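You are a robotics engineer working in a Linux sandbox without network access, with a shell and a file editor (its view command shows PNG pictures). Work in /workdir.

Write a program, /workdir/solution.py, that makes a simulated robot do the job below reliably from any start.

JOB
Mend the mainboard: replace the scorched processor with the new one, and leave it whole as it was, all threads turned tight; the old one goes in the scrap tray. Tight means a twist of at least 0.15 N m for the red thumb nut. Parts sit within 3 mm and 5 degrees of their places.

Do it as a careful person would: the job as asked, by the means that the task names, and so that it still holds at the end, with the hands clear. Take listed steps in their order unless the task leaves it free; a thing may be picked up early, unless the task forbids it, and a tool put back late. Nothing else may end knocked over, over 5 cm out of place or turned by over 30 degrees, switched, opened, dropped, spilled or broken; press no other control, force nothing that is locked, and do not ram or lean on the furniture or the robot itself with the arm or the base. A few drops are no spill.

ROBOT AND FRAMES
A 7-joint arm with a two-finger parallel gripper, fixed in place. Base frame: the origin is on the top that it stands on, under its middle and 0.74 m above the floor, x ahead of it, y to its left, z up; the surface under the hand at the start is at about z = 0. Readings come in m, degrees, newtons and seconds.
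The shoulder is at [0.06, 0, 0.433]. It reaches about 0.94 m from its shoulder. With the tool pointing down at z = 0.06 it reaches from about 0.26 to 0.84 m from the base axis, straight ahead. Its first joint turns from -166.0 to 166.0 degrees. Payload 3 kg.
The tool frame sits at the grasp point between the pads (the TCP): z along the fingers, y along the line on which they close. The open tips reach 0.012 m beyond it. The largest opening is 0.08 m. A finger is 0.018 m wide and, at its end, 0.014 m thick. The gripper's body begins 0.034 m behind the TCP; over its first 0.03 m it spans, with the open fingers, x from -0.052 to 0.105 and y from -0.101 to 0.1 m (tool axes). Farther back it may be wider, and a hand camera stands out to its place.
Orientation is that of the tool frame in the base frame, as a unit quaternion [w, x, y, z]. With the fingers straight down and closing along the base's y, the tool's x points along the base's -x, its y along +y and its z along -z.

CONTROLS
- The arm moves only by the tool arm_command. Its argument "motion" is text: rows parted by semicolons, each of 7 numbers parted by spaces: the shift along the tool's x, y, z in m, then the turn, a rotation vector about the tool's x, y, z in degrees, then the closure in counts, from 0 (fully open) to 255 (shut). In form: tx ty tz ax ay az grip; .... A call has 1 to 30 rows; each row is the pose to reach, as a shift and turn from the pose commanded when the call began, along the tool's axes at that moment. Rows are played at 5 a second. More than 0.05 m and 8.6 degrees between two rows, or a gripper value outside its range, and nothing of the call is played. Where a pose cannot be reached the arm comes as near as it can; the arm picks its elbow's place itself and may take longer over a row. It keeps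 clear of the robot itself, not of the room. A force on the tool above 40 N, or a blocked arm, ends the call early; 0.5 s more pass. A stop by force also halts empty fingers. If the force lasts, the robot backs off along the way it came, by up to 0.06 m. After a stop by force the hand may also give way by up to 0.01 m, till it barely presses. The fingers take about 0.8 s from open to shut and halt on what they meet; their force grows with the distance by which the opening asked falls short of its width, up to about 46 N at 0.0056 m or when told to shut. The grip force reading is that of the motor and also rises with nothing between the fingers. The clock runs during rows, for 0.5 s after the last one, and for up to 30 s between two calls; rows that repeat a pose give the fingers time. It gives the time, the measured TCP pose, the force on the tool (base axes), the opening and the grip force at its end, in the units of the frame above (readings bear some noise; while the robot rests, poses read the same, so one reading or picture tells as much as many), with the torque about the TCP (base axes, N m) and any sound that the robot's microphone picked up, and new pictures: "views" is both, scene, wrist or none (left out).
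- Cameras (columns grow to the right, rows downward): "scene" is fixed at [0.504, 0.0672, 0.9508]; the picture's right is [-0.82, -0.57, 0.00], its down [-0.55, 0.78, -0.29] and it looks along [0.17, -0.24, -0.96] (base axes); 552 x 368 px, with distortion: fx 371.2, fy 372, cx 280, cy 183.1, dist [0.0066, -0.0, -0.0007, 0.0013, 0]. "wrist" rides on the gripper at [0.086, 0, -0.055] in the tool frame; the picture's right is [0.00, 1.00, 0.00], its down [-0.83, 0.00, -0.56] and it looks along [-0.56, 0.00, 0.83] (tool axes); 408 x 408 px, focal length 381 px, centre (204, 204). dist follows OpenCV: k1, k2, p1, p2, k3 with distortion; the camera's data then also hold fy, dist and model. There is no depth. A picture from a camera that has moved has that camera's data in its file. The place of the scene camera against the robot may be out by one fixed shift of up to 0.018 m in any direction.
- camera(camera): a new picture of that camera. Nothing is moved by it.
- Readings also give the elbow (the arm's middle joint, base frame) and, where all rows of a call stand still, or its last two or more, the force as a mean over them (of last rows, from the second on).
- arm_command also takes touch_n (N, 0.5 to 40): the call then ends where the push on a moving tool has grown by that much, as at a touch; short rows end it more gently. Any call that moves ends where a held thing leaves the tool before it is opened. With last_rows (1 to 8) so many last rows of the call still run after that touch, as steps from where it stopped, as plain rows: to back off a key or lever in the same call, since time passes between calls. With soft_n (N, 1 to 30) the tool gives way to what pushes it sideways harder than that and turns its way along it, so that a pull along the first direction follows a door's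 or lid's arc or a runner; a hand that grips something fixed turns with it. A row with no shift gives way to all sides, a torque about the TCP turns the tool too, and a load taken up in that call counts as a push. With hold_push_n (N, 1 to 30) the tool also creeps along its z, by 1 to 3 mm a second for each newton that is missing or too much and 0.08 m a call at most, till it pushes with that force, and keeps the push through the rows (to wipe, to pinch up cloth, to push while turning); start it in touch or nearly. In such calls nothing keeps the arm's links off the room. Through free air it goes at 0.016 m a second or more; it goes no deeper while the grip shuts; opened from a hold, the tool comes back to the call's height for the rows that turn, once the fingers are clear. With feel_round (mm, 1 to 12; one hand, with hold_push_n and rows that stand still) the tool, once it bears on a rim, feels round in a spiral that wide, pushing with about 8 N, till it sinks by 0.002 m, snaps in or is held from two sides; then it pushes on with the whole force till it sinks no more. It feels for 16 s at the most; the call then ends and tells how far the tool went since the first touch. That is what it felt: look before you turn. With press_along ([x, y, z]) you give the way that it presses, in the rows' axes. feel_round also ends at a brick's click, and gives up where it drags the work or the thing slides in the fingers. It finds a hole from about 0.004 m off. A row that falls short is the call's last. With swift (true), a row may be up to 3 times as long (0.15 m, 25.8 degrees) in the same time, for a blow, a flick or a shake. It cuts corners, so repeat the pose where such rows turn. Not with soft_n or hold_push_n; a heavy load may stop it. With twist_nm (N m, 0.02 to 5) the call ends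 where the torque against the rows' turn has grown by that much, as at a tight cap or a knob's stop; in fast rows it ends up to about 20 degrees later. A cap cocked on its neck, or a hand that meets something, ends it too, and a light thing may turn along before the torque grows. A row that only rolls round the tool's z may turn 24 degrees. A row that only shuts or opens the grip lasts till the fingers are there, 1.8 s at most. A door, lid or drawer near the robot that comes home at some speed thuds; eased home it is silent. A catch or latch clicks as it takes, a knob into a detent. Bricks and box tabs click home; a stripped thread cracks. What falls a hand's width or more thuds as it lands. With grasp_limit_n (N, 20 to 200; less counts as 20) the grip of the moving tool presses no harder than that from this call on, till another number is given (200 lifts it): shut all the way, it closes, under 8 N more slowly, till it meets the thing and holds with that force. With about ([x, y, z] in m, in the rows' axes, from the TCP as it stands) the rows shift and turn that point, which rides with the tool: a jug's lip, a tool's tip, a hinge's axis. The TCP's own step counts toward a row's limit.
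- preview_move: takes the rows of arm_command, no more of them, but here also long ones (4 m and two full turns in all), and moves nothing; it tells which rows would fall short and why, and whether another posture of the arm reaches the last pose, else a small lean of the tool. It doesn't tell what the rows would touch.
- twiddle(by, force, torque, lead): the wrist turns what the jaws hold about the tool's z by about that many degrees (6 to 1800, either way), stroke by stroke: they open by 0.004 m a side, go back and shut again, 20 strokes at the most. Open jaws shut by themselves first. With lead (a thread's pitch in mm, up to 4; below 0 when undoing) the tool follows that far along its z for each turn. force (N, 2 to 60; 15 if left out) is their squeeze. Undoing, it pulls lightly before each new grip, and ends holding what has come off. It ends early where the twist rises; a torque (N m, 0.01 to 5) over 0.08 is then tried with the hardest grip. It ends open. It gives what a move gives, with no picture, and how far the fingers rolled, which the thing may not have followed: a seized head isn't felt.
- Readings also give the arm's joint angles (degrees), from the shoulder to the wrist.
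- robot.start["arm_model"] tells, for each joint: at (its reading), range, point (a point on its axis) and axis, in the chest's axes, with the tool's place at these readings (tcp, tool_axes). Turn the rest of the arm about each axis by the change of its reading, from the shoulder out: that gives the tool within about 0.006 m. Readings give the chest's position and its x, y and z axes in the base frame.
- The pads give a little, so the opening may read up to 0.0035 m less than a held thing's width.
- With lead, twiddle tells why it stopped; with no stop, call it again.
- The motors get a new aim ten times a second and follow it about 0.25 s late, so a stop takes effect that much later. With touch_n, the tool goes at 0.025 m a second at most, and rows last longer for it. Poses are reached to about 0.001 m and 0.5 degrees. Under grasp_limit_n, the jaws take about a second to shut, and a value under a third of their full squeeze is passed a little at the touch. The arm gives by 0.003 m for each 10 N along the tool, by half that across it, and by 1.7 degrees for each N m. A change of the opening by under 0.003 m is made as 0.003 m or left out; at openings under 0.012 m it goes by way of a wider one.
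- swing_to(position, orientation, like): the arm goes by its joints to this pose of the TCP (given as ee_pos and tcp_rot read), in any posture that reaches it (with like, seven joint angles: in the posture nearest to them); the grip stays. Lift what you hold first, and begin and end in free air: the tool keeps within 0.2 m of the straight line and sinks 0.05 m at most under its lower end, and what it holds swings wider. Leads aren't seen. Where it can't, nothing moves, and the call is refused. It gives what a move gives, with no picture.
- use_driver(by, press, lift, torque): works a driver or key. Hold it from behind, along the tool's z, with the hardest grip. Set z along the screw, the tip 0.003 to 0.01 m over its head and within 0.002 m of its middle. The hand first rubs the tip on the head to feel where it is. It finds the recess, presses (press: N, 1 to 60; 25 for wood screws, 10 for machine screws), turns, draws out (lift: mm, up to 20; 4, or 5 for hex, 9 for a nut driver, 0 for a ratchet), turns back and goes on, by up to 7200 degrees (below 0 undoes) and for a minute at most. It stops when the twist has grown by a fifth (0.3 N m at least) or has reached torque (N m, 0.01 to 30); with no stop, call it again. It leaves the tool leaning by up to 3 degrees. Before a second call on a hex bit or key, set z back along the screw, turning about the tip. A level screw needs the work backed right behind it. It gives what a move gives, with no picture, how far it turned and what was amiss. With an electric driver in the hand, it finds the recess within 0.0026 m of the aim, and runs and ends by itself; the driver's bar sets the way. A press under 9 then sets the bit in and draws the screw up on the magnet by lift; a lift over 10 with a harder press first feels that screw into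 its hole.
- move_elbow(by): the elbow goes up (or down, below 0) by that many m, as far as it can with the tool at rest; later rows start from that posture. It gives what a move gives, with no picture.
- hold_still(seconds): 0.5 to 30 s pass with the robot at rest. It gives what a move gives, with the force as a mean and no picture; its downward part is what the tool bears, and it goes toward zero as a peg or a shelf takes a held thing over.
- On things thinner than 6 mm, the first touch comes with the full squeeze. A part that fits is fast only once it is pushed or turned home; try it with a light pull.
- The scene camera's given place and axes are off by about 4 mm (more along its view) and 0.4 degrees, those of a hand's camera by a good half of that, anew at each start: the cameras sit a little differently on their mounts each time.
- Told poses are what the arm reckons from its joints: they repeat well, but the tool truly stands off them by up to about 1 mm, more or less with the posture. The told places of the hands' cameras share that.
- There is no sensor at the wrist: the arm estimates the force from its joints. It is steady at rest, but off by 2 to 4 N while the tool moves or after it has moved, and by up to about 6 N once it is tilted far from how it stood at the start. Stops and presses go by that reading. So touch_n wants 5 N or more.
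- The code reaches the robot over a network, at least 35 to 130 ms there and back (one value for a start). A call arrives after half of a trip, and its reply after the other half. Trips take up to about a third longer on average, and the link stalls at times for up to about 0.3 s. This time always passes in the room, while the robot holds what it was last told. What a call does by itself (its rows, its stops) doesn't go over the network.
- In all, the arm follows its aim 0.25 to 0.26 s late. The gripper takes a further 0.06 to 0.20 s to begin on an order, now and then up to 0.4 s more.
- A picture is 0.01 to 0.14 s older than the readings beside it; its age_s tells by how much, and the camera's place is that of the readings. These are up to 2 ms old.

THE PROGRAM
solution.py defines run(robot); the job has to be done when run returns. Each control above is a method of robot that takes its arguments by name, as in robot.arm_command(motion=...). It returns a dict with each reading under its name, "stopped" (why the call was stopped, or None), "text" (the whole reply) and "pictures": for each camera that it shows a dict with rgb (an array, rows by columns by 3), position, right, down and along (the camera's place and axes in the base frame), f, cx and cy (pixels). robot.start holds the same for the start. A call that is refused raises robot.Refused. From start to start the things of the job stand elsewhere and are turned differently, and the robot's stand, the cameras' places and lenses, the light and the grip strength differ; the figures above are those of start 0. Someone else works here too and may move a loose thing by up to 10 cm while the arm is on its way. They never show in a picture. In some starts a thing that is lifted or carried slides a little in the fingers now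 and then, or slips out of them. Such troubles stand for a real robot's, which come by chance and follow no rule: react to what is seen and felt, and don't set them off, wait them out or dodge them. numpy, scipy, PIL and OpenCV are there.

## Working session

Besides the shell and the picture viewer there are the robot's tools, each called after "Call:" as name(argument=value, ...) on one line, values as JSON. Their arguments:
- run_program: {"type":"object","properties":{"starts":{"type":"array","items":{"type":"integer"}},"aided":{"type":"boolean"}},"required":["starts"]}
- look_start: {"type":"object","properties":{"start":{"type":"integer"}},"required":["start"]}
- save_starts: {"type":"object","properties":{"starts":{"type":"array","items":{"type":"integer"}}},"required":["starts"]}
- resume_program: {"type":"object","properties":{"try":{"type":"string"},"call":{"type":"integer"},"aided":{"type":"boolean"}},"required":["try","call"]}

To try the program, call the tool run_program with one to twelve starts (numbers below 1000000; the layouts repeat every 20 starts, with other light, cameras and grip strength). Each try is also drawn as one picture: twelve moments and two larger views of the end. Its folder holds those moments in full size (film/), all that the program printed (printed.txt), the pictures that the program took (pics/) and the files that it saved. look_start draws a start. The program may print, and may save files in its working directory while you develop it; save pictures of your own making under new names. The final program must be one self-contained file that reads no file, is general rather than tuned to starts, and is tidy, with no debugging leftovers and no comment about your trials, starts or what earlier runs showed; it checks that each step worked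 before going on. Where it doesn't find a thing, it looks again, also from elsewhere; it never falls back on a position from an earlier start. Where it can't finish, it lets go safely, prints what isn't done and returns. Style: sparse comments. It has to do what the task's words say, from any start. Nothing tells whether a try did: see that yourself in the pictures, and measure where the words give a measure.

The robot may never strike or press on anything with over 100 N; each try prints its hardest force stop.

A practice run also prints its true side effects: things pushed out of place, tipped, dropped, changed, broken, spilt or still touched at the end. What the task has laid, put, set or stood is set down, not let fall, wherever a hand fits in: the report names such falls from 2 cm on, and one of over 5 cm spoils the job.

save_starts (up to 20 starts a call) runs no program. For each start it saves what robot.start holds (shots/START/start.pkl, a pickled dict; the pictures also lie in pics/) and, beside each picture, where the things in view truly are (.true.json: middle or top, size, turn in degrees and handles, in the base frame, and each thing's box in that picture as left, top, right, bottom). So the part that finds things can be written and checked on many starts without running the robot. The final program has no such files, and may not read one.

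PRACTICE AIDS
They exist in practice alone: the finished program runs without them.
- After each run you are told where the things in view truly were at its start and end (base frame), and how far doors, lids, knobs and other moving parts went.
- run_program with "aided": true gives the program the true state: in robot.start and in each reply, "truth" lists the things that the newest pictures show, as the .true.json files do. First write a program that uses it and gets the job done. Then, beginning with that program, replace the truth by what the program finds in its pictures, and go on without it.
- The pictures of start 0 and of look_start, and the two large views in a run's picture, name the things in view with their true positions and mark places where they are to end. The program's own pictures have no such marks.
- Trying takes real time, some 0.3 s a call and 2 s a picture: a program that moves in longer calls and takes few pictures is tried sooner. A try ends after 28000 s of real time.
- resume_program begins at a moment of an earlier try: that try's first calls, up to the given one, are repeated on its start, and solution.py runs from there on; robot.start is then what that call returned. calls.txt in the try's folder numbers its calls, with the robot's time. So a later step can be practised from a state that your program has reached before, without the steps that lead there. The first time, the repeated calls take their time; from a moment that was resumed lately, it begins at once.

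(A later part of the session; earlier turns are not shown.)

```bash
cd /workdir; cat src/a_geometry.py src/b_pictures.py src/c_edges.py src/d_models.py
```

```text
"""Replace the scorched processor on the mainboard.

The parts are known by their shapes. Their edges are fitted to the pictures before
every pick and every placement, and each step is checked by touch and by sight.
"""
from collections import namedtuple
from contextlib import suppress
from itertools import compress, groupby, product

import cv2
import numpy as np
from scipy.spatial.transform import Rotation

MM = 1e-3


# ---------------------------------------------------------------- geometry

def rot(axis, degrees):
    return Rotation.from_euler(axis, degrees, degrees=True).as_matrix()


def unit(v):
    v = np.asarray(v, float)
    return v / (np.linalg.norm(v, axis=-1, keepdims=True) + 1e-12)


def wrap(angle, period=360.0):
    return (angle + period / 2) % period - period / 2


class Pose:
    """A rigid frame; all lengths in this program are millimetres."""

    def __init__(self, p=(0, 0, 0), R=None):
        self.p = np.array(p, float)
        self.R = np.eye(3) if R is None else R

    def __matmul__(self, other):
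        return Pose(self.p + self.R @ other.p, self.R @ other.R)

    def __call__(self, points):
        return np.asarray(points, float) @ self.R.T + self.p

    def inv(self):
        return Pose(-self.R.T @ self.p, self.R.T)

    def nudged(self, step):
        return self @ Pose(step[:3], Rotation.from_rotvec(step[3:6], degrees=True).as_matrix())

    def step_to(self, other):
        rel = self.inv() @ other
        return np.r_[rel.p, Rotation.from_matrix(rel.R).as_rotvec(degrees=True)]

    def shifted(self, by):
        return Pose(self.p + by, self.R)

    def raised(self, by):
        return self.shifted((0, 0, by))

    def turned(self, degrees):
        return Pose(self.p, self.R @ rot('z', degrees))

    def at_height(self, z):
        return Pose([self.p[0], self.p[1], z], self.R)

    @property
    def yaw(self):
        return np.degrees(np.arctan2(-self.R[0, 1], self.R[1, 1]))

    @property
    def tilt(self):
        return np.degrees(np.arccos(np.clip(self.R[2, 2], -1, 1)))


def flat(p, yaw=0.0):
    return Pose(p, rot('z', yaw))


def hand(p, yaw=0.0, pitch=0.0):
    """Tool pose, fingers down; a positive pitch lifts the camera's side."""
    return Pose(p, rot('z', yaw) @ rot('y', 180 + pitch))


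def bearing(p):
    return np.degrees(np.arctan2(p[1], p[0]))


def apart(a, b):
    return np.linalg.norm(np.subtract(a, b)[..., :2], axis=-1)


def excess(p, centre, radius):
    """By how much, and which way, a point lies outside a circle on the bench."""
    return unit(np.subtract(p, centre) * [1, 1, 0]) * max(0, apart(p, centre) - radius)


def box(pose, low, high):
    return pose, np.array(low, float), np.array(high, float)


def straight(start, target, stride, turn=None):
    """Poses at even steps from just after start up to target."""
    turn = wrap(target.yaw - start.yaw) if turn is None else turn
    lean = Rotation.from_matrix((rot('z', turn) @ start.R).T @ target.R).as_rotvec(degrees=True)
    way = target.p - start.p
    count = int(max(np.linalg.norm(way) / stride, (abs(turn) + np.linalg.norm(lean)) / 8)) + 1
    return [Pose(start.p + k * way, rot('z', k * turn) @ start.R).nudged(np.r_[0, 0, 0, k * lean])
            for k in np.linspace(0, 1, count + 1)[1:]]


def lattice(low, high, spacing):
    axes = [np.linspace(a, b, int(np.ceil((b - a) / spacing)) + 1) for a, b in zip(low, high)]
    return np.stack(np.meshgrid(*axes), -1).reshape(-1, 3)


def skyline(boxes, points, margin):
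    """The height of the tallest box under or near each point."""
    tops = np.zeros(points.shape[:-1])
    for pose, low, high in boxes:
        back = flat(pose.p * [1, 1, 0], pose.yaw).inv()
        corners, xy = back(pose(lattice(low, high, 1e3))), back(points)[..., :2]
        over = (xy > corners[:, :2].min(0) - margin) & (xy < corners[:, :2].max(0) + margin)
        tops = np.maximum(tops, over.all(-1) * corners[:, 2].max())
    return tops


def hidden(eye, points, boxes):
    """Which points lie behind one of the boxes, seen from the eye."""
    out = np.zeros(len(points), bool)
    for pose, low, high in boxes:
        back = pose.inv()
        origin = back(eye)
        way = back(points) - origin
        way[np.abs(way) < 1e-9] = 1e-9
        a, b = (low - origin) / way, (high - origin) / way
        enter, leave = np.minimum(a, b).max(1), np.maximum(a, b).min(1)
        out |= (enter < leave) & (leave > 0) & (enter < 1 - 1.5 / np.linalg.norm(way, axis=1))
    return out


# ---------------------------------------------------------------- pictures

LIGHT, BLUE, RED, GREEN, GOLD, BLACK, ANY = range(7)
CHANNELS = np.array([[.33, .34, .33], [-.8, -.2, 1], [1, -.6, -.4], [-1.2, 1.4, -.2],
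                     [.6, .4, -1], [0, -.3, -.9], [0, 0, 0]], np.float32)
HUES = {BLUE: (217, 20, 0.42), RED: (0, 13, 0.5), GREEN: (145, 45, 0.13), GOLD: (48, 15, 0.45)}


class View:
    def __init__(self, picture, mount=np.zeros(6), camera=None, width=None):
        self.rgb = np.asarray(picture['rgb'], np.float32)
        self.smooth = cv2.GaussianBlur(self.rgb, (0, 0), 0.7)
        u, _, vt = np.linalg.svd(np.array([picture[k] for k in ('right', 'down', 'along')]).T)
        self.told = Pose(np.array(picture['position']) / MM, u @ vt)
        self.focal = np.array([picture['f'], picture.get('fy', picture['f'])])
        self.centre = np.array([picture['cx'], picture['cy']]) - 0.5
        self.dist = picture.get('dist')
        self.tool, self.fingers = None, []
        if camera:
            tool = self.tool = self.told @ camera.inv()
            gap = width / 2 - 2
            self.fingers = [box(tool, (-11, gap, -40), (11, gap + 19, 14)),
                            box(tool, (-11, -gap - 19, -40), (11, -gap, 14)),
                            box(tool, (-13, gap, -40), (13, gap + 32, -4)),
                            box(tool, (-13, -gap - 32, -40), (13, -gap, -4))]
        self.remount(mount)

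    def remount(self, mount):
        self.eye = self.told.nudged(mount)

    def project(self, points):
        local = (np.asarray(points, float) - self.eye.p) @ self.eye.R
        xy = local[..., :2] / np.maximum(local[..., 2:], 1.0)
        if self.dist is not None:
            k1, k2, p1, p2, k3 = self.dist
            x, y = xy[..., 0], xy[..., 1]
            r2 = np.minimum(x * x + y * y, 1.5)
            gain = 1 + r2 * (k1 + r2 * (k2 + r2 * k3))
            xy = np.stack([x * gain + 2 * p1 * x * y + p2 * (r2 + 2 * x * x),
                           y * gain + 2 * p2 * x * y + p1 * (r2 + 2 * y * y)], -1)
        return xy * self.focal + self.centre

    def sees(self, points, boxes=(), margin=4):
        uv = self.project(points)
        inside = ((uv > margin) & (uv < np.array(self.rgb.shape[1::-1]) - 1 - margin)).all(-1)
        behind = hidden(self.eye.p, np.reshape(points, (-1, 3)), list(boxes) + self.fingers)
        return inside & ~behind.reshape(inside.shape)

    def gap(self, point, other):
        """How far beside the line of sight to a point another one lies."""
        return np.linalg.norm(np.cross(other - self.eye.p, unit(point - self.eye.p)))

    def sample(self, uv, image=None):
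        uv = np.clip(uv, -1e4, 1e4).astype(np.float32)
        return cv2.remap(self.smooth if image is None else image, uv[..., 0], uv[..., 1],
                         cv2.INTER_CUBIC if image is None else cv2.INTER_LINEAR,
                         borderMode=cv2.BORDER_REPLICATE)

    def colours(self, points, image=None):
        return self.sample(self.project(points)[None], image)[0]

    def paint(self, channel):
        """Where the picture has a part's colour; for LIGHT, where it is ribbed like bare fins."""
        dimmest = self.smooth.min(2)
        white = np.median(self.smooth[dimmest >= np.percentile(dimmest, 75)], 0) + 1
        balanced = self.smooth * np.clip(white.mean() / white, 0.75, 1.35)
        hue, saturation, value = cv2.split(cv2.cvtColor(balanced, cv2.COLOR_RGB2HSV))
        if channel == LIGHT:
            grey = np.log(value + 20)
            ribs = (np.abs(grey - cv2.GaussianBlur(grey, (0, 0), 2)) > 0.04) & (saturation < 0.3)
            return np.float32(cv2.GaussianBlur(np.float32(ribs), (0, 0), 6) > 0.6)
        middle, spread, least = HUES[channel]
        return np.float32((np.abs(wrap(hue - middle)) < spread) & (saturation > least) & (value > 25))


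def grid(centre, half, cell):
    steps = np.arange(-half, half + cell / 2, cell)
    x, y = np.meshgrid(steps, steps)
    return np.stack([x, y, 0 * x], -1) + centre


def disc(radius):
    return cv2.getStructuringElement(cv2.MORPH_ELLIPSE, (2 * radius + 1, 2 * radius + 1))


# ---------------------------------------------------------------- edge models

def line(a, b, inward, channel, count=None, spacing=2.0):
    """Edge samples as rows: point, tangent, way to the channel's high side, channel, facing."""
    a, b = np.array(a, float), np.array(b, float)
    count = count or max(2, int(np.linalg.norm(b - a) / spacing) - 1)
    along = np.linspace(0, 1, count + 2)[1:-1, None]
    return np.hstack([a + along * (b - a),
                      np.tile(np.r_[unit(b - a), unit(inward), channel, 0], (count, 1))])


def outline(corners, z, channel, spacing=2.0, sign=1):
    corners = np.array([(x, y, z) for x, y in corners], float)
    return np.vstack([line(a, b, sign * (corners.mean(0) - (a + b) / 2), channel, spacing=spacing)
                      for a, b in zip(corners, np.roll(corners, -1, 0))])


def rectangle(x0, x1, y0, y1, z, channel, spacing=2.0, sign=1):
    return outline([(x0, y0), (x1, y0), (x1, y1), (x0, y1)], z, channel, spacing, sign)


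def arc(centre, radius, angles, channel):
    out = np.stack([np.cos(angles), np.sin(angles), 0 * angles], 1)
    return np.hstack([np.array(centre) + radius * out, np.cross([0, 0, 1], out), -out,
                      np.tile([channel, 0], (len(angles), 1))])


def circle(centre, radius, channel, count=12):
    return arc(centre, radius, np.linspace(0, 2 * np.pi, count, endpoint=False), channel)


def facing(edges, side):
    """Keep edges to the near (-1) or far (1) side of their block."""
    return np.c_[edges[:, :10], np.full(len(edges), side)]


def block(x0, x1, y0, y1, z0, z1, channel, spacing=2.0):
    return np.vstack([facing(rectangle(x0, x1, y0, y1, z0, channel, spacing), -1),
                      facing(rectangle(x0, x1, y0, y1, z1, channel, spacing), 1)])


class Model:
    """A part's edges and solid boxes, with the patch of colour that gives it away."""

    def __init__(self, edges, solids, colour, middle, radius, period):
        self.table = np.vstack(edges) if edges else None
        self.solids, self.period = solids, period
        self.colour, self.middle, self.radius = colour, np.array(middle, float), radius
        self.grain = max(1.4, radius / 24)
        self.hull = np.vstack([lattice(low, high, 14) for low, high in solids])
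        self.top = self.hull[:, 2].max()

    def edges(self, eye):
        points = self.table[:, :3]
        side = ((eye - points) * self.table[:, 6:9]).sum(1)
        return self.table[(side * self.table[:, 10] >= 0) & ~hidden(eye, points, self.boxes(Pose()))]

    def boxes(self, pose, grow=0.0):
        return [box(pose, np.subtract(low, grow), np.add(high, grow)) for low, high in self.solids]


class Turned(Model):
    """A red stack of cylinders (radius, from z, to z), known by its silhouette."""

    def __init__(self, steps, **looks):
        super().__init__([], [((-r, -r, z0), (r, r, z1)) for r, z0, z1 in steps], RED, **looks)
        self.steps = steps

    def outlines(self, eye):
        rows, bearing = [], np.arctan2(eye[1], eye[0])
        for r, z0, z1 in self.steps:
            for z in (z0, z1):
                rim = circle((0, 0, z), r, RED, 40)
                rim[:, 6:9] = unit([0, 0, (z0 + z1) / 2] - rim[:, :3])
                rows.append(rim)
            spread = np.arccos(min(1, r / max(np.hypot(*eye[:2]), 1e-6)))
            for angle in (bearing - spread, bearing + spread):
                x, y = r * np.cos(angle), r * np.sin(angle)
                rows.append(line((x, y, z0), (x, y, z1), (-x, -y, 0), RED, 10))
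        return np.vstack(rows)

    def edges(self, eye):
        rows = self.outlines(eye)
        way = rows[:, :3] - eye + 1e-9
        nearest = -(way[:, :2] @ eye[:2]) / (way[:, :2] ** 2).sum(1)
        clear = np.ones(len(rows), bool)
        for r, z0, z1 in self.steps:
            a, b = (z0 + 0.03 - eye[2]) / way[:, 2], (z1 - 0.03 - eye[2]) / way[:, 2]
            along = np.clip(nearest, np.minimum(a, b), np.maximum(a, b))
            clear &= np.linalg.norm(eye[:2] + along[:, None] * way[:, :2], axis=1) > r - 0.03
        return rows[clear]


# ---------------------------------------------------------------- the parts

def board_model():
    ports = [(-44, -28), (-15, 7), (15, 29), (35, 49)]
    edges = [rectangle(-70, 70, -62, 78, 13.6, BLUE, 4),
             outline([(37.4, 40), (37.4, 21.75), (19.2, 40)], 13.6, LIGHT, 1.5),
             facing(line((-50, 57, 13.6), (50, 57, 13.6), (0, 1, 0), BLACK, 24), -1),
             facing(line((-50, 57, 20.1), (50, 57, 20.1), (0, 1, 0), BLACK, 24), 1)]
    edges += [block(x - 6, x + 6, 34.2, 46.2, 13.6, 15.2, BLACK, 1.5) for x in (-54, 54)]
    edges += [circle((x, -35, 21.7), 3.07, LIGHT, 10) for x in range(-30, 31, 10)]
    edges += [rectangle(a, b, -60.8, -45, 25.6, LIGHT, 2.5) for a, b in ports]
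    solids = [((a, -60.8, 13), (b, -45, 25.5)) for a, b in ports]
    solids += [((x - 4, -4, 13), (x + 4, 4, 41)) for x in (-50, 50)]
    solids += [((-69, -61, 0), (69, 77, 13)), ((-50, 57, 13), (50, 72, 20)),
               ((-22, -22, 13), (22, 22, 21)), ((-33, -38, 13), (33, -32, 21))]
    solids += [((x, y, 13), (x + 12, y + 12, 27)) for x, y in product((-23, 11), repeat=2)]
    return Model(edges, solids, BLUE, middle=(0, 8, 13.6), radius=70, period=360)


def cooler_model():
    top, strap, side = 27.24, 4.72, 26.0
    edges = []
    for s in (-1, 1):
        edges += [line((x, -side, top), (x, side, top), (s, 0, 0), LIGHT, 3)
                  for x in 4.22 * np.arange(-6, 7) - s * 0.82]
        edges += [facing(line((s * 60, -9, z), (s * 60, 9, z), (-s, 0, 0), ANY, 14), face)
                  for z, face in ((4.6, -1), (strap, 1))]
        edges += [facing(circle((s * 50, 0, z), 3.35, ANY, 20), face)
                  for z, face in ((5.5, -1), (4.07, 1))]
        for t in (-1, 1):
            edges += [line((s * 27, t * 9.08, strap), (s * 60, t * 9.08, strap), (0, -t, 0), ANY, 18),
                      line((s * side, t * side, strap), (s * side, t * side, top), (0, -t, 0), ANY, 12),
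                      line((s * side, t * 10, strap), (s * side, t * side, strap), (0, 0, 1), ANY, 8)]
    return Model(edges, [((-25.5, -25.5, 4), (25.5, 25.5, 27)), ((-59, -8.5, 3), (59, 8.5, 3.9))],
                 LIGHT, middle=(0, 0, top), radius=28, period=180)


def tray_model():
    sides = [((s, -0.75, 1), (s, 0.75, 1)) for s in (-1, 1)]
    sides += [((-0.8, s, 1), (0.8, s, 1)) for s in (-1, 1)]
    edges = [facing(line(np.multiply(a, size), np.multiply(b, size), -np.add(a, b) * [1, 1, 0],
                         GOLD, 20), face)
             for size, face in (((43.84, 36.2, 0), -1), ((44.8, 37.4, 22), 1)) for a, b in sides]
    return Model(edges, [((-43, -35.5, 1), (43, 35.5, 21.5))], GOLD, middle=(0, 0, 11), radius=42, period=180)


BOARD, COOLER, TRAY = board_model(), cooler_model(), tray_model()
NUT = Turned([(7.45, 0, 12), (5, 12, 25), (10.7, 25, 37.7)], middle=(0, 0, 24), radius=11, period=1)
CHIP = Model([block(-18.75, 18.75, -18.75, 18.75, 0.46, 1.74, GREEN, 1.5),
              rectangle(-15.08, 15.08, -15.08, 15.08, 4.92, ANY, 1.2)],
             [((-15, -15, 1), (15, 15, 4.9)), ((-18.5, -18.5, 0.6), (18.5, 18.5, 1.6))],
             GREEN, middle=(0, 0, 2), radius=21, period=90)
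```

```bash
cd /workdir; cat src/e_fitting.py src/f_ground.py src/g_arm.py
```

```text
# ---------------------------------------------------------------- fitting

GLARE = 1.3  # pixels by which a bright ground eats into the dark nuts, at full contrast


def visible_edges(view, model, pose, boxes):
    edges = model.edges(pose.inv()(view.eye.p))
    return edges[view.sees(pose(edges[:, :3]), boxes)]


def edge_normals(view, pose, edges):
    points = edges[:, :3]
    uv = view.project(pose(points))
    normal = unit(view.project(pose(points + 0.1 * edges[:, 3:6])) - uv)[:, ::-1] * [1, -1]
    inward = view.project(pose(points + 0.1 * edges[:, 6:9])) - uv
    return normal * np.sign((normal * inward).sum(1))[:, None]


def contrast(slope, edges):
    channel = edges[:, 9].astype(int)
    return np.where(channel == ANY, np.sqrt(np.einsum('...c,...c', slope, slope)) / 1.7,
                    np.einsum('...c,...c', slope, CHANNELS[channel]))


class Fit:
    """A model's edges paired with those of one picture."""

    def __init__(self, view, model, pose, reach, boxes):
        self.view, self.pose = view, pose
        edges = visible_edges(view, model, pose, boxes)
        self.expected = len(edges)
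        self.points, self.normal, self.found = np.zeros((0, 3)), np.zeros((0, 2)), np.zeros((0, 2))
        if len(edges):
            self.pair(edges, reach)

    def pair(self, edges, reach):
        view, points = self.view, edges[:, :3]
        uv, normal = view.project(self.pose(points)), edge_normals(view, self.pose, edges)
        tangent = normal[:, ::-1] * [1, -1]
        offsets = np.arange(-reach - 1, reach + 1.01, 0.5)
        across = uv + offsets[:, None, None] * normal
        colour = sum(view.sample(across + k * tangent) for k in (-1.2, 0, 1.2)) / 3
        rise = contrast(colour[2:] - colour[:-2], edges).T
        before, here, after = rise[:, :-2], rise[:, 1:-1], rise[:, 2:]
        offsets = offsets[2:-2]
        peak = (here >= before) & (here > after) & (here > 2.5)
        merit = peak * np.sqrt(np.abs(here)) * np.exp(-0.7 * (offsets / reach) ** 2)
        chosen = merit.argmax(1)
        keep = np.flatnonzero(merit.max(1) > 0)
        at = keep, chosen[keep]
        bend = before[at] - 2 * here[at] + after[at]
        shift = offsets[at[1]] + 0.25 * (before[at] - after[at]) / bend
        self.points, self.normal = points[keep], normal[keep]
        self.found = uv[keep] + shift[:, None] * normal[keep]
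        if len(keep) and edges[0, 9] == RED:
            outer, inner = view.sample(self.found + np.multiply.outer((-3, 3), self.normal)).mean(2) + 1
            self.found -= GLARE * ((outer - inner) / (outer + inner))[:, None] * self.normal

    def misses(self, pose=None):
        pose = self.pose if pose is None else pose
        return ((self.view.project(pose(self.points)) - self.found) * self.normal).sum(1)

    @property
    def score(self):
        return (np.abs(self.misses()) < 1.2).sum() / (self.expected + 5)


Match = namedtuple('Match', 'pose score fits')
POSSIBLE, LIKELY, SURE, CERTAIN = 0.4, 0.5, 0.62, 0.78
LOOSE = (3, 3, 3, 4, 4, 3)


def descend(residuals, x, rounds=3):
    """Gauss-Newton; residuals(x) gives the values and their weights."""
    for _ in range(rounds):
        values, weights = residuals(x)
        slopes = np.stack([(residuals(x + 0.01 * e)[0] - values) / 0.01 for e in np.eye(len(x))], 1)
        x = x - np.linalg.lstsq(slopes * weights[:, None], values * weights, rcond=None)[0]
    return x


def track(views, model, guess, freedom, boxes=(), reach=12, frame=None):
    """Pull a model onto the pictures; freedom is the spread allowed along the frame's axes."""
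    freedom = np.maximum(np.array(freedom, float), 1e-3)
    frame = frame or guess
    inner, step = frame.inv() @ guess, np.zeros(6)
    for reach in np.geomspace(reach, 2, 5):
        fits = [Fit(view, model, frame.nudged(step) @ inner, reach, boxes) for view in views]

        def residuals(x):
            pose = frame.nudged(x) @ inner
            miss = np.concatenate([fit.misses(pose) for fit in fits])
            weight = 1 / (1 + (miss / (0.4 * reach)) ** 2)
            return np.r_[miss, x], np.r_[weight / (0.4 * reach), 1 / freedom]

        step = descend(residuals, step)
    pose = frame.nudged(step) @ inner
    pose.R = Rotation.from_matrix(pose.R).as_matrix()
    fits = [Fit(view, model, pose, 2, boxes) for view in views]
    return Match(pose, np.mean([fit.score for fit in fits]), fits)


def ranked(matches):
    return sorted(matches, key=lambda match: -match.score)


def best(matches):
    return max(matches, key=lambda match: match.score)


def hunt(views, model, guess, freedom, boxes):
    """Track from ever farther round a guess, as a neighbouring edge may catch a single try."""
    matches = []
    for shift in sorted(grid(0, 8, 4).reshape(-1, 3), key=np.linalg.norm):
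        matches.append(track(views, model, guess.shifted(shift), freedom, boxes, 8))
        if matches[-1].score > CERTAIN:
            break
    return best(matches)


def patches(view, model, z, count):
    """Middles of the likeliest patches of a part's colour, taken to lie at height z."""
    axis = view.eye.R[:, 2]
    distance = (z - view.eye.p[2]) / axis[2]
    cell = max(model.radius / 12, distance / 250)
    points = grid(view.eye.p + distance * axis, distance, cell)
    paint = view.sample(view.project(points), view.paint(model.colour)) * view.sees(points)
    spread = 0.7 * model.radius / cell
    paint = cv2.morphologyEx(paint, cv2.MORPH_CLOSE, disc(round(1.3 * spread)))
    merit = cv2.GaussianBlur(paint, (0, 0), spread) - cv2.GaussianBlur(paint, (0, 0), 2 * spread)
    peak = (merit == cv2.dilate(merit, np.ones((9, 9)))) & (merit > 0.01)
    return points[peak][np.argsort(-merit[peak])[:count]]


def scan(view, model, middle, attitudes, boxes):
    """The place near a patch, and the attitude, at which the model's edges stand out best."""
    pixels = max(1.0, 0.5 * model.grain * view.focal[0] / np.linalg.norm(middle - view.eye.p))
    image = cv2.GaussianBlur(view.rgb, (0, 0), 0.7 * pixels)
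    shifts = grid(0, 21, model.grain).reshape(-1, 1, 3)
    slides = view.project(middle + shifts) - view.project(middle)
    record, found = -np.inf, None
    for attitude in attitudes:
        pose = Pose(middle, attitude) @ Pose(-model.middle)
        edges = visible_edges(view, model, pose, boxes)
        edges = edges[::len(edges) // 120 + 1]
        if len(edges) < 15:
            continue
        uv = view.project(pose(edges[:, :3])) + slides
        across = pixels * edge_normals(view, pose, edges)
        slope = view.sample(uv + across, image) - view.sample(uv - across, image)
        merit = np.tanh(contrast(slope, edges) / 15).sum(1) / (len(edges) + 10)
        if merit.max() > record:
            record, found = merit.max(), pose.shifted(shifts[merit.argmax(), 0])
    return found


def search(view, model, level=0.0, lean=0.0, boxes=(), count=4):
    """Matches of a part that rests at about that level and lean, anywhere in the picture, best first."""
    askew = lean % 180 > 0
    yaws = np.arange(0, 360 if askew else model.period, np.degrees(model.grain / model.radius))
    leans = [rot('y', lean) @ rot('z', spin) for spin in range(0, model.period if askew else 1, 30)]
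    freedom = (8, 8, 8, 8, 8, 5) if askew else (5, 5, 0.5, 0, 0, 5)
    matches = []
    for middle in patches(view, model, level + (leans[0] @ model.middle)[2], count):
        poses = [scan(view, model, middle, [rot('z', yaw) @ each for yaw in yaws], boxes) for each in leans]
        if any(poses):
            matches.append(best(track([view], model, pose, freedom, boxes, 4, Pose(pose(model.middle)))
                                for pose in poses if pose))
    return ranked(matches)


def cross_bearing(sighting, view, model, boxes):
    """Settle how high a sighted part lies, by a second picture from another side."""
    first = sighting.fits[0].view
    middle = sighting.pose(model.middle)
    ray = (middle - first.eye.p) / (middle - first.eye.p)[2]
    shifts = [ray * (z - sighting.pose.p[2]) for z in np.arange(-2, 65, 3)]
    match = best(track([first, view], model, sighting.pose.shifted(shift), LOOSE, boxes, 6, Pose(middle + shift))
                 for shift in shifts)
    return hunt([first, view], model, match.pose, LOOSE, boxes)


def solve_mount(fits):
    """The wrist camera's true seat on the hand, from one board seen from several sides."""
    start = flat(np.mean([fit.pose.p for fit in fits], 0) * [1, 1, 0], fits[0].pose.yaw)
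    weights = [0.8 / (1 + (fit.misses() / 0.8) ** 2) for fit in fits]
    spread = np.r_[3, 3, 3, 0.4, 0.4, 0.4, 50, 50, 0.7, 0.05, 0.05, 50,
                   [0.3, 0.3, 0.3, 0.06, 0.06, 0.06] * len(fits)]

    def residuals(x):
        misses = []
        for fit, wobble in zip(fits, x[12:].reshape(-1, 6)):
            fit.view.remount(x[:6])
            misses.append(fit.misses(start.nudged(x[6:12] + wobble)))
        return np.concatenate(misses + [x]), np.concatenate(weights + [1 / spread])

    x = descend(residuals, np.zeros(len(spread)))
    return x[:6], start.nudged(x[6:12])


# ---------------------------------------------------------------- room on the bench

REACH, FARTHEST = (330, 790), 835
WRIST, WRIST_MIDDLE, WRIST_PLAY = (0, 0, -260), 45, 140
HAND_BODY = [(-110, 57, -106, 106)]


def wrist_turn(p, yaw):
    """How far the wrist is from the middle of its range with the hand at this place and yaw."""
    return wrap(yaw - bearing(p) - WRIST_MIDDLE)


def handy_yaw(p, yaw):
    """This yaw, or the opposite one where the wrist has no room for it."""
    return yaw if abs(wrist_turn(p, yaw)) < WRIST_PLAY - 15 else yaw + 180


def reachable(tool):
    return tool.shifted(-excess(tool(WRIST), 0, FARTHEST - 15))


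def underside(opening):
    """Points under the fingers and the body of the hand, in the tool's frame."""
    fingers = [(x, side * (opening / 2 + y), z) for x in (-9, -3, 3, 9) for side in (-1, 1)
               for y, z in ((0, 12), (7, 12), (14, 12), (20, 0), (26, -15))]
    return np.vstack([fingers, lattice((-52, -101, -34), (105, 101, -34), 14)])


def covered(pose, rectangles, points):
    x, y, _ = np.moveaxis(pose.inv()(points), -1, 0)
    return np.any([(x > x0) & (x < x1) & (y > y0) & (y < y1) for x0, x1, y0, y1 in rectangles], 0)


def opened(mask, radius):
    return cv2.morphologyEx(np.uint8(mask), cv2.MORPH_OPEN, disc(radius))


class Ground:
    """A map of the bare bench round the board, and of where the hand should not hang low."""

    CELL = 3.0

    def __init__(self, view, board):
        self.centre, self.points, self.claims = board.p, grid(board.p, 360, self.CELL), {}
        off_board = np.abs(board.inv()(self.points) - BOARD.middle)[..., :2].max(-1) - 75
        plain, self.free = self.surfaces(view, off_board)
        bench = opened(self.free | (off_board < 10), 12)
        cv2.fillConvexPoly(bench, cv2.convexHull(cv2.findNonZero(bench)), 1)
        seen = view.sees(self.points)
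        clutter = cv2.dilate(opened(seen & ~plain & (bench == 0), 6), disc(4))
        risk = np.select([clutter > 0, seen], [1, 0.1], 0.25)
        self.hazard = self.inset(1 - cv2.erode(bench, disc(4))) * np.float32(risk)

    def inset(self, mask):
        return cv2.distanceTransform(np.uint8(mask), cv2.DIST_L2, 5) * self.CELL

    def surfaces(self, view, off_board):
        """Wide plain areas, and those of them that are the bench top."""
        image = np.log(cv2.GaussianBlur(view.rgb, (0, 0), 1.2) + 10)
        colour = view.sample(view.project(self.points), image)
        rough = cv2.morphologyEx(colour.mean(2), cv2.MORPH_GRADIENT, disc(1))
        plain = view.sees(self.points) & (off_board > 0) & (rough < 0.14)
        border = plain & (off_board < 50)
        if not border.any():
            return plain, border
        colour -= np.median(colour[border], 0)
        alike = plain & (np.ptp(colour, axis=2) < 0.12) & (np.abs(colour.mean(2) + 0.1) < 0.35)
        count, regions = cv2.connectedComponents(opened(alike, 7), connectivity=4)
        touching = np.bincount(regions[border], minlength=count) > 40
        return opened(plain, 7) > 0, touching[regions] & (regions > 0)

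    def danger(self, points):
        cells = np.clip((points - self.points[0, 0]) // self.CELL, 0, len(self.points) - 1).astype(int)
        return self.hazard[cells[:, 1], cells[:, 0]].max()

    def claim(self, part, pose):
        self.claims[part] = covered(pose, np.add(part.hold.footprint, (-5, 5, -15, 15)), self.points)

    def give_up(self, part):
        self.free &= ~self.claims.pop(part, np.False_)

    def spot(self, part, near, tall, skew):
        """The best place for a part and the fingers round it, with the hand off the tall points.

        The hand brings the part at the place's yaw plus the skew, and fetches it without.
        """
        taken = np.any([claim for other, claim in self.claims.items() if other is not part], 0)
        room, reach = self.inset(self.free & ~taken), apart(self.points, 0)
        local = grid(0, 156, self.CELL)
        record, found = -np.inf, None
        for turn in range(-180, 180, 15):
            pose = flat((0, 0, 0), near.yaw + turn)
            gap = cv2.erode(room, np.uint8(covered(pose, part.hold.footprint, local)))
            body = covered(pose, HAND_BODY, local) | covered(pose.turned(skew), HAND_BODY, local)
            hazard = cv2.dilate(self.hazard, np.uint8(body))
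            fine = (gap > 0) & (reach > REACH[0]) & (reach < REACH[1])
            for yaw in (pose.yaw, pose.yaw + skew):
                fine &= np.abs(wrist_turn(np.moveaxis(self.points, -1, 0), yaw)) < WRIST_PLAY
            for point in tall:
                fine &= ~covered(pose, np.add(HAND_BODY, (-12, 12, -12, 12)), point - self.points)
            merit = np.minimum(gap, 20) - hazard - 0.04 * apart(self.points, near.p) - 0.02 * abs(turn)
            merit[~fine] = -np.inf
            if merit.max() > record:
                record, found = merit.max(), pose.shifted(self.points.reshape(-1, 3)[merit.argmax()])
        return found


# ---------------------------------------------------------------- the arm

class Mishap(Exception):
    """A step went wrong, and may be tried again."""


class Stuck(Exception):
    """The job cannot go on."""


class Arm:
    """The robot's controls, by way of poses in the base frame.

    The tool follows its aim in jerks of almost a millimetre, so moves start from the
    aim, which is kept as a running mean of the readings.
    """

    def __init__(self, robot):
        self.robot, self.reading = robot, robot.start
        self.aim, self.aim_readings = self.pose, 1
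        self.camera = self.pose.inv() @ View(robot.start['pictures']['wrist']).told
        self.mount = np.zeros(6)
        self.closure = self.counts(self.width)
        self.held_width, self.knocks = None, 0

    @staticmethod
    def counts(width):
        return int(np.clip(round(255 * (1 - width / 80)), 0, 255))

    @property
    def pose(self):
        w, x, y, z = self.reading['tcp_rot']
        return Pose(np.array(self.reading['ee_pos']) / MM, Rotation.from_quat([x, y, z, w]).as_matrix())

    @property
    def width(self):
        return self.reading['width'] / MM

    @property
    def yaw(self):
        """The hand's yaw, counted on past a half turn as the wrist joint is."""
        rough = bearing(self.aim.p) - self.reading['joint angles'][6]
        return rough + wrap(self.aim.yaw - rough)

    def view(self, camera='wrist'):
        picture = self.robot.camera(camera=camera)['pictures'][camera]
        return View(picture, self.mount, self.camera, self.width) if camera == 'wrist' else View(picture)

    def update_aim(self, end):
        if self.reading['stopped']:
            way = unit(end.p - self.aim.p)
            end = end.shifted(way * ((self.pose.p - end.p) @ way))
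        error = end.step_to(self.pose)
        self.aim_readings = 1 if np.abs(error).max() > 2.5 else min(self.aim_readings + 1, 6)
        self.aim = end.nudged(error / self.aim_readings)

    def play(self, path, **options):
        rows = (self.aim.step_to(pose) * [MM, MM, MM, 1, 1, 1] for pose in path)
        motion = '; '.join(' '.join(f'{v:.5f}' for v in row) + f' {self.closure}' for row in rows)
        self.reading = self.robot.arm_command(motion=motion, **options)
        self.update_aim(path[-1])
        stopped = self.reading['stopped']
        if self.held_width and self.width < self.held_width - 4:
            self.held_width = None
            raise Mishap('the part slipped out of the fingers')
        if 'out of reach' in self.reading['text']:
            raise Mishap('a pose was out of reach')
        if stopped and 'touch_n' not in options:
            self.knocks += 1
            raise Stuck('the arm keeps meeting something') if self.knocks > 2 else Mishap(stopped)
        return stopped

    def follow(self, path, **options):
        """Lead the tool through these poses; tell whether a touch ended it."""
        return any(self.play(path[first:first + 22], **options) for first in range(0, len(path), 22))

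    def route(self, target, stride):
        """A straight way to a pose, turning the way that the wrist has room for."""
        turn = wrap(target.yaw - self.yaw)
        if abs(turn) > 5:
            turn = bearing(target.p) + WRIST_MIDDLE + wrist_turn(target.p, target.yaw) - self.yaw
        return straight(self.aim, target, stride, turn)

    def go(self, target, stride=40.0, **options):
        return self.follow(self.route(target, stride), **options)

    def rise(self, by, stride=20.0, **options):
        return self.go(self.aim.raised(by), stride, **options)

    def raise_elbow(self):
        """Turns of the hand let the elbow sink to one side, from where it may swing round."""
        if abs(self.reading['joint angles'][2]) > 20:
            self.reading = self.robot.move_elbow(by=0.2)

    def untangle(self):
        if abs(self.reading['joint angles'][2]) > 75:
            self.go(self.aim.at_height(300))
            self.reading = self.robot.swing_to(position=self.reading['ee_pos'],
                                               orientation=self.reading['tcp_rot'],
                                               like=[bearing(self.aim.p), 20, 0, 120, 0, 40, -45])
            self.aim, self.aim_readings = self.pose, 1

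    def feel(self, target, beyond=0.0):
        """Feel the way straight to a pose; tell how far short of it a touch ended it, if one did."""
        way, touch = unit(target.p - self.aim.p), None
        if (target.p - self.aim.p) @ way > 16 and self.go(target.shifted(-13 * way), 4, touch_n=7):
            touch = (target.p - self.pose.p) @ way
        for _ in range(5):
            if not self.go(target.shifted(beyond * way), 1, touch_n=5):
                return None
            earlier, touch = touch, (target.p - self.pose.p) @ way
            if touch < 0.7 or (earlier is not None and earlier - touch < 0.5):
                break
        return touch

    def jaws(self, width):
        self.held_width = None
        if self.closure != self.counts(width) or abs(self.width - width) > 3:
            self.closure = self.counts(width)
            self.play([self.aim])

    def grasp(self, squeeze):
        self.closure = 255
        self.play([self.aim], grasp_limit_n=squeeze)
        self.held_width = self.width if self.width > 2 else None

    def twiddle(self, **options):
        self.held_width = None
        self.reading = self.robot.twiddle(**options)
        self.aim, self.aim_readings = self.pose, 1
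        self.closure = 255 if self.reading['gripper_force'] > 5 else self.counts(self.width)
        return self.reading['stopped']

    def wring(self, opening):
        """One clockwise stroke with the hardest grip; tell the twist that letting go releases."""
        self.grasp(200)
        self.play([self.aim.turned(angle) for angle in (12, 24, 36, 46, 52, 56, 60)])
        wound = self.reading['torque'][2]
        self.jaws(opening)
        twist = wound - self.reading['torque'][2]
        self.play([self.aim.turned(angle) for angle in (-20, -40, -60)])
        return twist
```

```bash
cd /workdir; cat src/z_dev.py; cat dev/build.sh; cat dev/t39.py; cat dev/ed.py; cat dev/s2.sh; cat dev/x_drop.py
```

```text
# ================================================================ DEV ONLY
import sys as _sys, pickle as _pickle, traceback as _tb, json as _json
np.set_printoptions(suppress=True, precision=2, linewidth=200)
_NAMES = ('processor', 'finned cooler', 'red thumb nut', 'scorched processor', 'mainboard', 'scrap tray', 'chip stand')
_LOG = open('log.txt', 'w')
_print = print
def print(*a): _print(*a); _print('##', *a, file=_LOG, flush=True)
def _log(*a): _print(*a, file=_LOG, flush=True)
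def _where():
    return '>'.join(f.name for f in _tb.extract_stack() if f.filename == _where.__code__.co_filename and not f.name.startswith(('_', '<', 'run', 'attempt', 'play', 'follow', 'go')))
class _Spy:
    def __init__(s, r):
        s.r = r; s.start = r.start; s.Refused = r.Refused; s.n = 0; s.seen = {}; s.views = {}; s.last = r.start; s.hook = None
    def __getattr__(s, name):
        def _call(**k):
            r = getattr(s.r, name)(**k); s.n += 1
            if name == 'camera':
                _log(s.n, 'PIC', k['camera'], _where())
                s.views[s.n] = dict(cam=(_J[0].arm.camera.p.tolist(), _J[0].arm.camera.R.tolist()), p=s.last['ee_pos'], q=s.last['tcp_rot'], w=s.last['width'], where=_where(), truth=r.get('truth'), mount=list(_J[0].arm.mount))
                for t in r.get('truth') or []:
                    if t['name'] in _NAMES and 'centre' in t:
                        key = (t['name'], tuple(t['centre']), t['tilt'], tuple(t['foot_top_z']), round(t['yaw']) % 360)
                        if key not in s.seen:
                            s.seen[key] = 1; _log('      T', t['name'], np.round(np.array(t['centre']) * 1e3), t['yaw'], t['tilt'], t['foot_top_z'])
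                return r
            s.last = r
            q = r['tcp_rot']; P = Pose(np.array(r['ee_pos']) * 1e3, Rotation.from_quat([q[1], q[2], q[3], q[0]]).as_matrix())
            extra = ' | '.join(l[:150] for l in r['text'].split('\n') if not l.startswith(('chest', 'elbow', 'truth', 'time', 'ee_pos', 'tcp_rot', 'force:', 'torque', 'width', 'gripper_f', 'joint', 'mean force')))
            o = {a: b for a, b in k.items() if a != 'motion'}
            _log(s.n, f"t{r['time']:.0f}", _where(), o or '', np.round(P.p, 1), f"y{P.yaw:.1f} tl{180 - P.tilt:.1f} F{r['force']} Tz{r['torque'][2]} w{r['width'] * 1e3:.1f}/{r['gripper_force']} q3,7 {r['joint angles'][2]:.0f},{r['joint angles'][6]:.0f}", extra.replace('the force on the tool changed by as much as was asked; the commanded pose', 'TOUCH')[:260])
            if s.hook: s.hook(s, r)
            return s.last
        return _call
_track = track
def track(views, model, guess, freedom, boxes=(), reach=12, frame=None):
    m = _track(views, model, guess, freedom, boxes, reach, frame)
    name = {id(v): k for k, v in globals().items() if k in ('BOARD', 'NUT', 'CHIP', 'COOLER', 'TRAY')}[id(model)]
    caller = _sys._getframe(1).f_code.co_name
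    names = [x.name for x in _tb.extract_stack()][:-1]
    caller = [n for n in names if not n.startswith('<') and n not in ('best', 'fit', 'hunt')][-1]
    f = frame or guess
    text = ' '.join(map(str, ('      fit', caller, name, f'{m.score:.2f}/{m.fits[-1].expected}', np.round(m.pose.p, 2), f'y{m.pose.yaw:.2f} tl{m.pose.tilt:.1f}', 'd', f.step_to(m.pose @ guess.inv() @ f))))
    if caller == 'watch_load': text += f' grip {(f.inv() @ m.pose).p}'
    m.fits[0].text = text
    if not {'best', 'hunt', 'watch_load'} & set(names) and (m.score > 0.45 or caller != 'search'): _log(text)
    return m
_best = best
def best(ms):
    ms = list(ms); m = _best(ms)
    if m.score > 0.45 or 'fit search' not in m.fits[0].text: _log(m.fits[0].text, f'*{[x is m for x in ms].index(True)}/{len(ms)} first {ms[0].score:.2f}')
    return m
_wring = Arm.wring
def _wring2(self, *a):
    t = _wring(self, *a); T = self.robot.r.camera(camera='wrist').get('truth') if self.robot.start.get('truth') else None; self.robot.n += T is not None
    if T is not None: self.robot.views[self.robot.n] = dict(where='skip')
    _log(f'   >> twist {t:.2f}', [(x['yaw'], x['foot_top_z'][0]) for x in T or [] if x['name'] == 'red thumb nut' and apart(np.array(x['centre']) * 1e3, self.aim.p) < 10]); return t
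Arm.wring = _wring2
_J = []
_init = Job.__init__
def _init2(self, arm):
    _init(self, arm); _J.append(self)
Job.__init__ = _init2
_attempt = Job.attempt
_STATES = {}
def _attempt2(self, step, **k):
    robot = self.arm.robot; self.arm.robot = None; reading = self.arm.reading; self.arm.reading = None
    def _flat(o):
        if isinstance(o, Pose): return ('P', o.p.tolist(), o.R.tolist())
        return o
    _STATES[robot.n] = dict(mount=list(self.arm.mount), closure=self.arm.closure, parts={p.name: (_flat(p.pose), bool(p.mounted)) for p in self.parts + [self.board, self.tray]})
    self.arm.robot = robot; self.arm.reading = reading
    _log('==== STEP', len(_STATES) - 1, 'at call', robot.n)
    return _attempt(self, step, **k)
Job.attempt = _attempt2
_run = run
def run(robot):
    spy = _Spy(robot)
    try:
        if '_setup' in globals(): _setup(spy)
        _run(spy)
    except Exception:
        _log(_tb.format_exc()); _print(_tb.format_exc())
    finally:
        _print('\n' * 3000)
        _json.dump(spy.views, open('views.json', 'w')); _json.dump(_STATES, open('states.json', 'w'))
cd /workdir; cat src/[a-e]_*.py > dev/V.py; cat src/[a-y]_*.py > dev/S.py
if [ "$1" = dev ]; then cat dev/S.py src/z_dev.py $2 $3 > solution.py; fi
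if [ "$1" = final ]; then cp dev/S.py solution.py; fi
python -c "import ast;ast.parse(open('/workdir/solution.py').read())"
import S,data,pickle,numpy as np
np.set_printoptions(suppress=True,precision=2,linewidth=200)
D=sum((pickle.load(open(f'/tmp/cool{i}.pkl','rb')) for i in (0,1)),[])
def finned(view,pose):
    points=S.lattice((-24,-18,27.2),(24,18,27.2),1)
    profile=view.colours(pose(points)).mean(1); profile=profile-profile.mean()
    return abs(profile@np.exp(2j*np.pi*points[:,0]/4.22))/np.sqrt(len(points)/2*(profile@profile+1))
V={};R=[]
for run,n,k,gi,P,sc,T in D:
    if run not in V: V={run:data.views(S,run,'sightings')}
    v=V[run][n]
    ok=0
    if T:
        t=T[0]; d=np.linalg.norm(P((0,0,13.6))-np.array(t['centre'])*1e3)
        ok=2 if d<12 and abs(P.tilt-t['tilt'])<12 and abs(S.wrap(P.yaw-t['yaw'],180))<10 else 1 if d<35 else 0
    R.append((k=='side',ok,sc,finned(v,P),gi))
    if k=='side' and (ok or sc>.5): print(run,n,ok,f'{sc:.2f} fin {R[-1][3]:.2f} tilt {P.tilt:.0f}',T and T[0]['tilt'])
R=np.array(R,float)
for ok in range(3):
    x=R[(R[:,0]==0)&(R[:,1]==ok)]; print(ok,len(x),'score',np.percentile(x[:,2],[0,10,50,90,100]),'fin',np.percentile(x[:,3],[0,10,25,50,75,90,97,100]))
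def sub(f,a,b):
    import glob
    f=glob.glob(f'/workdir/src/{f}_*')[0] if len(f)==1 else f
    s=open(f).read(); assert s.count(a)==1,(f,a,s.count(a)); open(f,'w').write(s.replace(a,b))
def between(f,a,b,new):
    import glob
    f=glob.glob(f'/workdir/src/{f}_*')[0] if len(f)==1 else f
    s=open(f).read(); assert s.count(a)==1,(f,a,s.count(a)); i=s.index(a); j=s.index(b,i+1) if b else len(s); open(f,'w').write(s[:i]+new+s[j:])
sh /workdir/dev/sum.sh $1 | sed 's/## Mishap: //; s/   */ /' | cut -c1-80 | tr '\n' ';' | sed 's/==/\n==/g; s/FORCED DROP/FD/g; s/processor/p/g'; echo

_play = Arm.play
_D = dict(rng=None, left={})
_DROPS = {'first nut': 1, 'second nut': 1, 'cooler': 3, 'scorched processor': 2, 'new processor': 2}
_LAST = 7
def _setup(spy):
    _D['rng'] = np.random.default_rng(int(np.asarray(spy.start['pictures']['wrist']['rgb']).sum()))
    _D['left'] = dict(_DROPS)
def _play2(self, path, **options):
    job = _J[0]; rng = _D['rng']
    if job.load and self.held_width and len(path) > 3 and 'touch_n' not in options and _D['left'].get(job.load.name) and rng.random() < 0.8 and 'travel' in _where() and 'stand_up' not in _where():
        _D['left'][job.load.name] -= 1
        k = rng.integers(1, len(path))
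        path = (path + [path[-1]] * 3)[:k + 3]
        shut = [255] * k + [self.counts(self.width + 12)] * 3
        rows = [self.aim.step_to(pose) * [MM, MM, MM, 1, 1, 1] for pose in path]
        self.reading = self.robot.arm_command(motion='; '.join(' '.join(f'{v:.5f}' for v in row) + f' {c}' for row, c in zip(rows, shut)))
        self.update_aim(path[-1]); self.held_width = None
        raise Mishap('FORCED DROP ' + job.load.name)
    return _play(self, path, **options)
Arm.play = _play2
_steps = Job.steps
Job.steps = lambda self: _steps(self)[:_LAST]
```

```bash
cd /workdir/dev; ls /tmp/cool*.pkl; timeout 500 python t39.py | tail -80
```

```text
/tmp/cool0.pkl
/tmp/cool1.pkl
022_start122 158 2 0.91 fin 0.98 tilt 12 12
022_start122 293 2 0.94 fin 0.98 tilt 7 7
022_start122 308 2 0.93 fin 0.98 tilt 0 0
022_start125 235 2 0.97 fin 0.97 tilt 0 0
022_start125 254 2 0.55 fin 0.13 tilt 17 27
022_start125 262 2 0.98 fin 0.83 tilt 27 27
022_start125 291 1 0.51 fin 0.01 tilt 56 8
022_start125 295 2 0.90 fin 0.72 tilt 10 8
022_start125 301 0 0.66 fin 0.03 tilt 17 8
022_start125 307 2 0.95 fin 0.78 tilt 9 8
022_start128 429 2 0.84 fin 0.84 tilt 8 6
022_start128 444 2 0.93 fin 0.95 tilt 8 9
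022_start128 475 0 0.56 fin 0.00 tilt 58 12
022_start128 481 2 0.95 fin 0.78 tilt 11 12
022_start130 150 2 0.94 fin 0.77 tilt 11 12
022_start130 164 2 0.95 fin 0.94 tilt 1 0
022_start130 178 2 0.93 fin 0.95 tilt 1 0
022_start123 157 1 0.62 fin 0.00 tilt 58 50
022_start123 173 1 0.64 fin 0.02 tilt 63 50
022_start123 186 1 0.60 fin 0.05 tilt 55 50
022_start123 192 0 0.54 fin 0.01 tilt 56 50
022_start123 200 0 0.71 fin 0.01 tilt 55 50
022_start123 208 0 0.79 fin 0.01 tilt 56 50
022_start123 216 1 0.31 fin 0.03 tilt 54 50
022_start129 132 1 0.38 fin 0.01 tilt 58 92
022_start129 148 0 0.67 fin 0.02 tilt 62 92
022_start129 156 1 0.38 fin 0.02 tilt 54 92
022_start129 160 0 0.55 fin 0.01 tilt 54 92
022_start129 177 0 0.51 fin 0.01 tilt 57 92
022_start131 156 2 0.98 fin 0.91 tilt 12 12
022_start131 174 2 0.95 fin 0.97 tilt 0 0
022_start131 188 2 0.97 fin 0.97 tilt 0 0
0 273 score [0.4  0.43 0.54 0.82 0.95] fin [0.   0.01 0.01 0.02 0.03 0.04 0.06 0.16]
1 94 score [0.41 0.51 0.64 0.82 0.96] fin [0.   0.   0.01 0.03 0.16 0.76 0.87 0.91]
2 18 score [0.57 0.69 0.93 0.98 0.98] fin [0.04 0.07 0.09 0.89 0.97 0.97 0.98 0.98]
```

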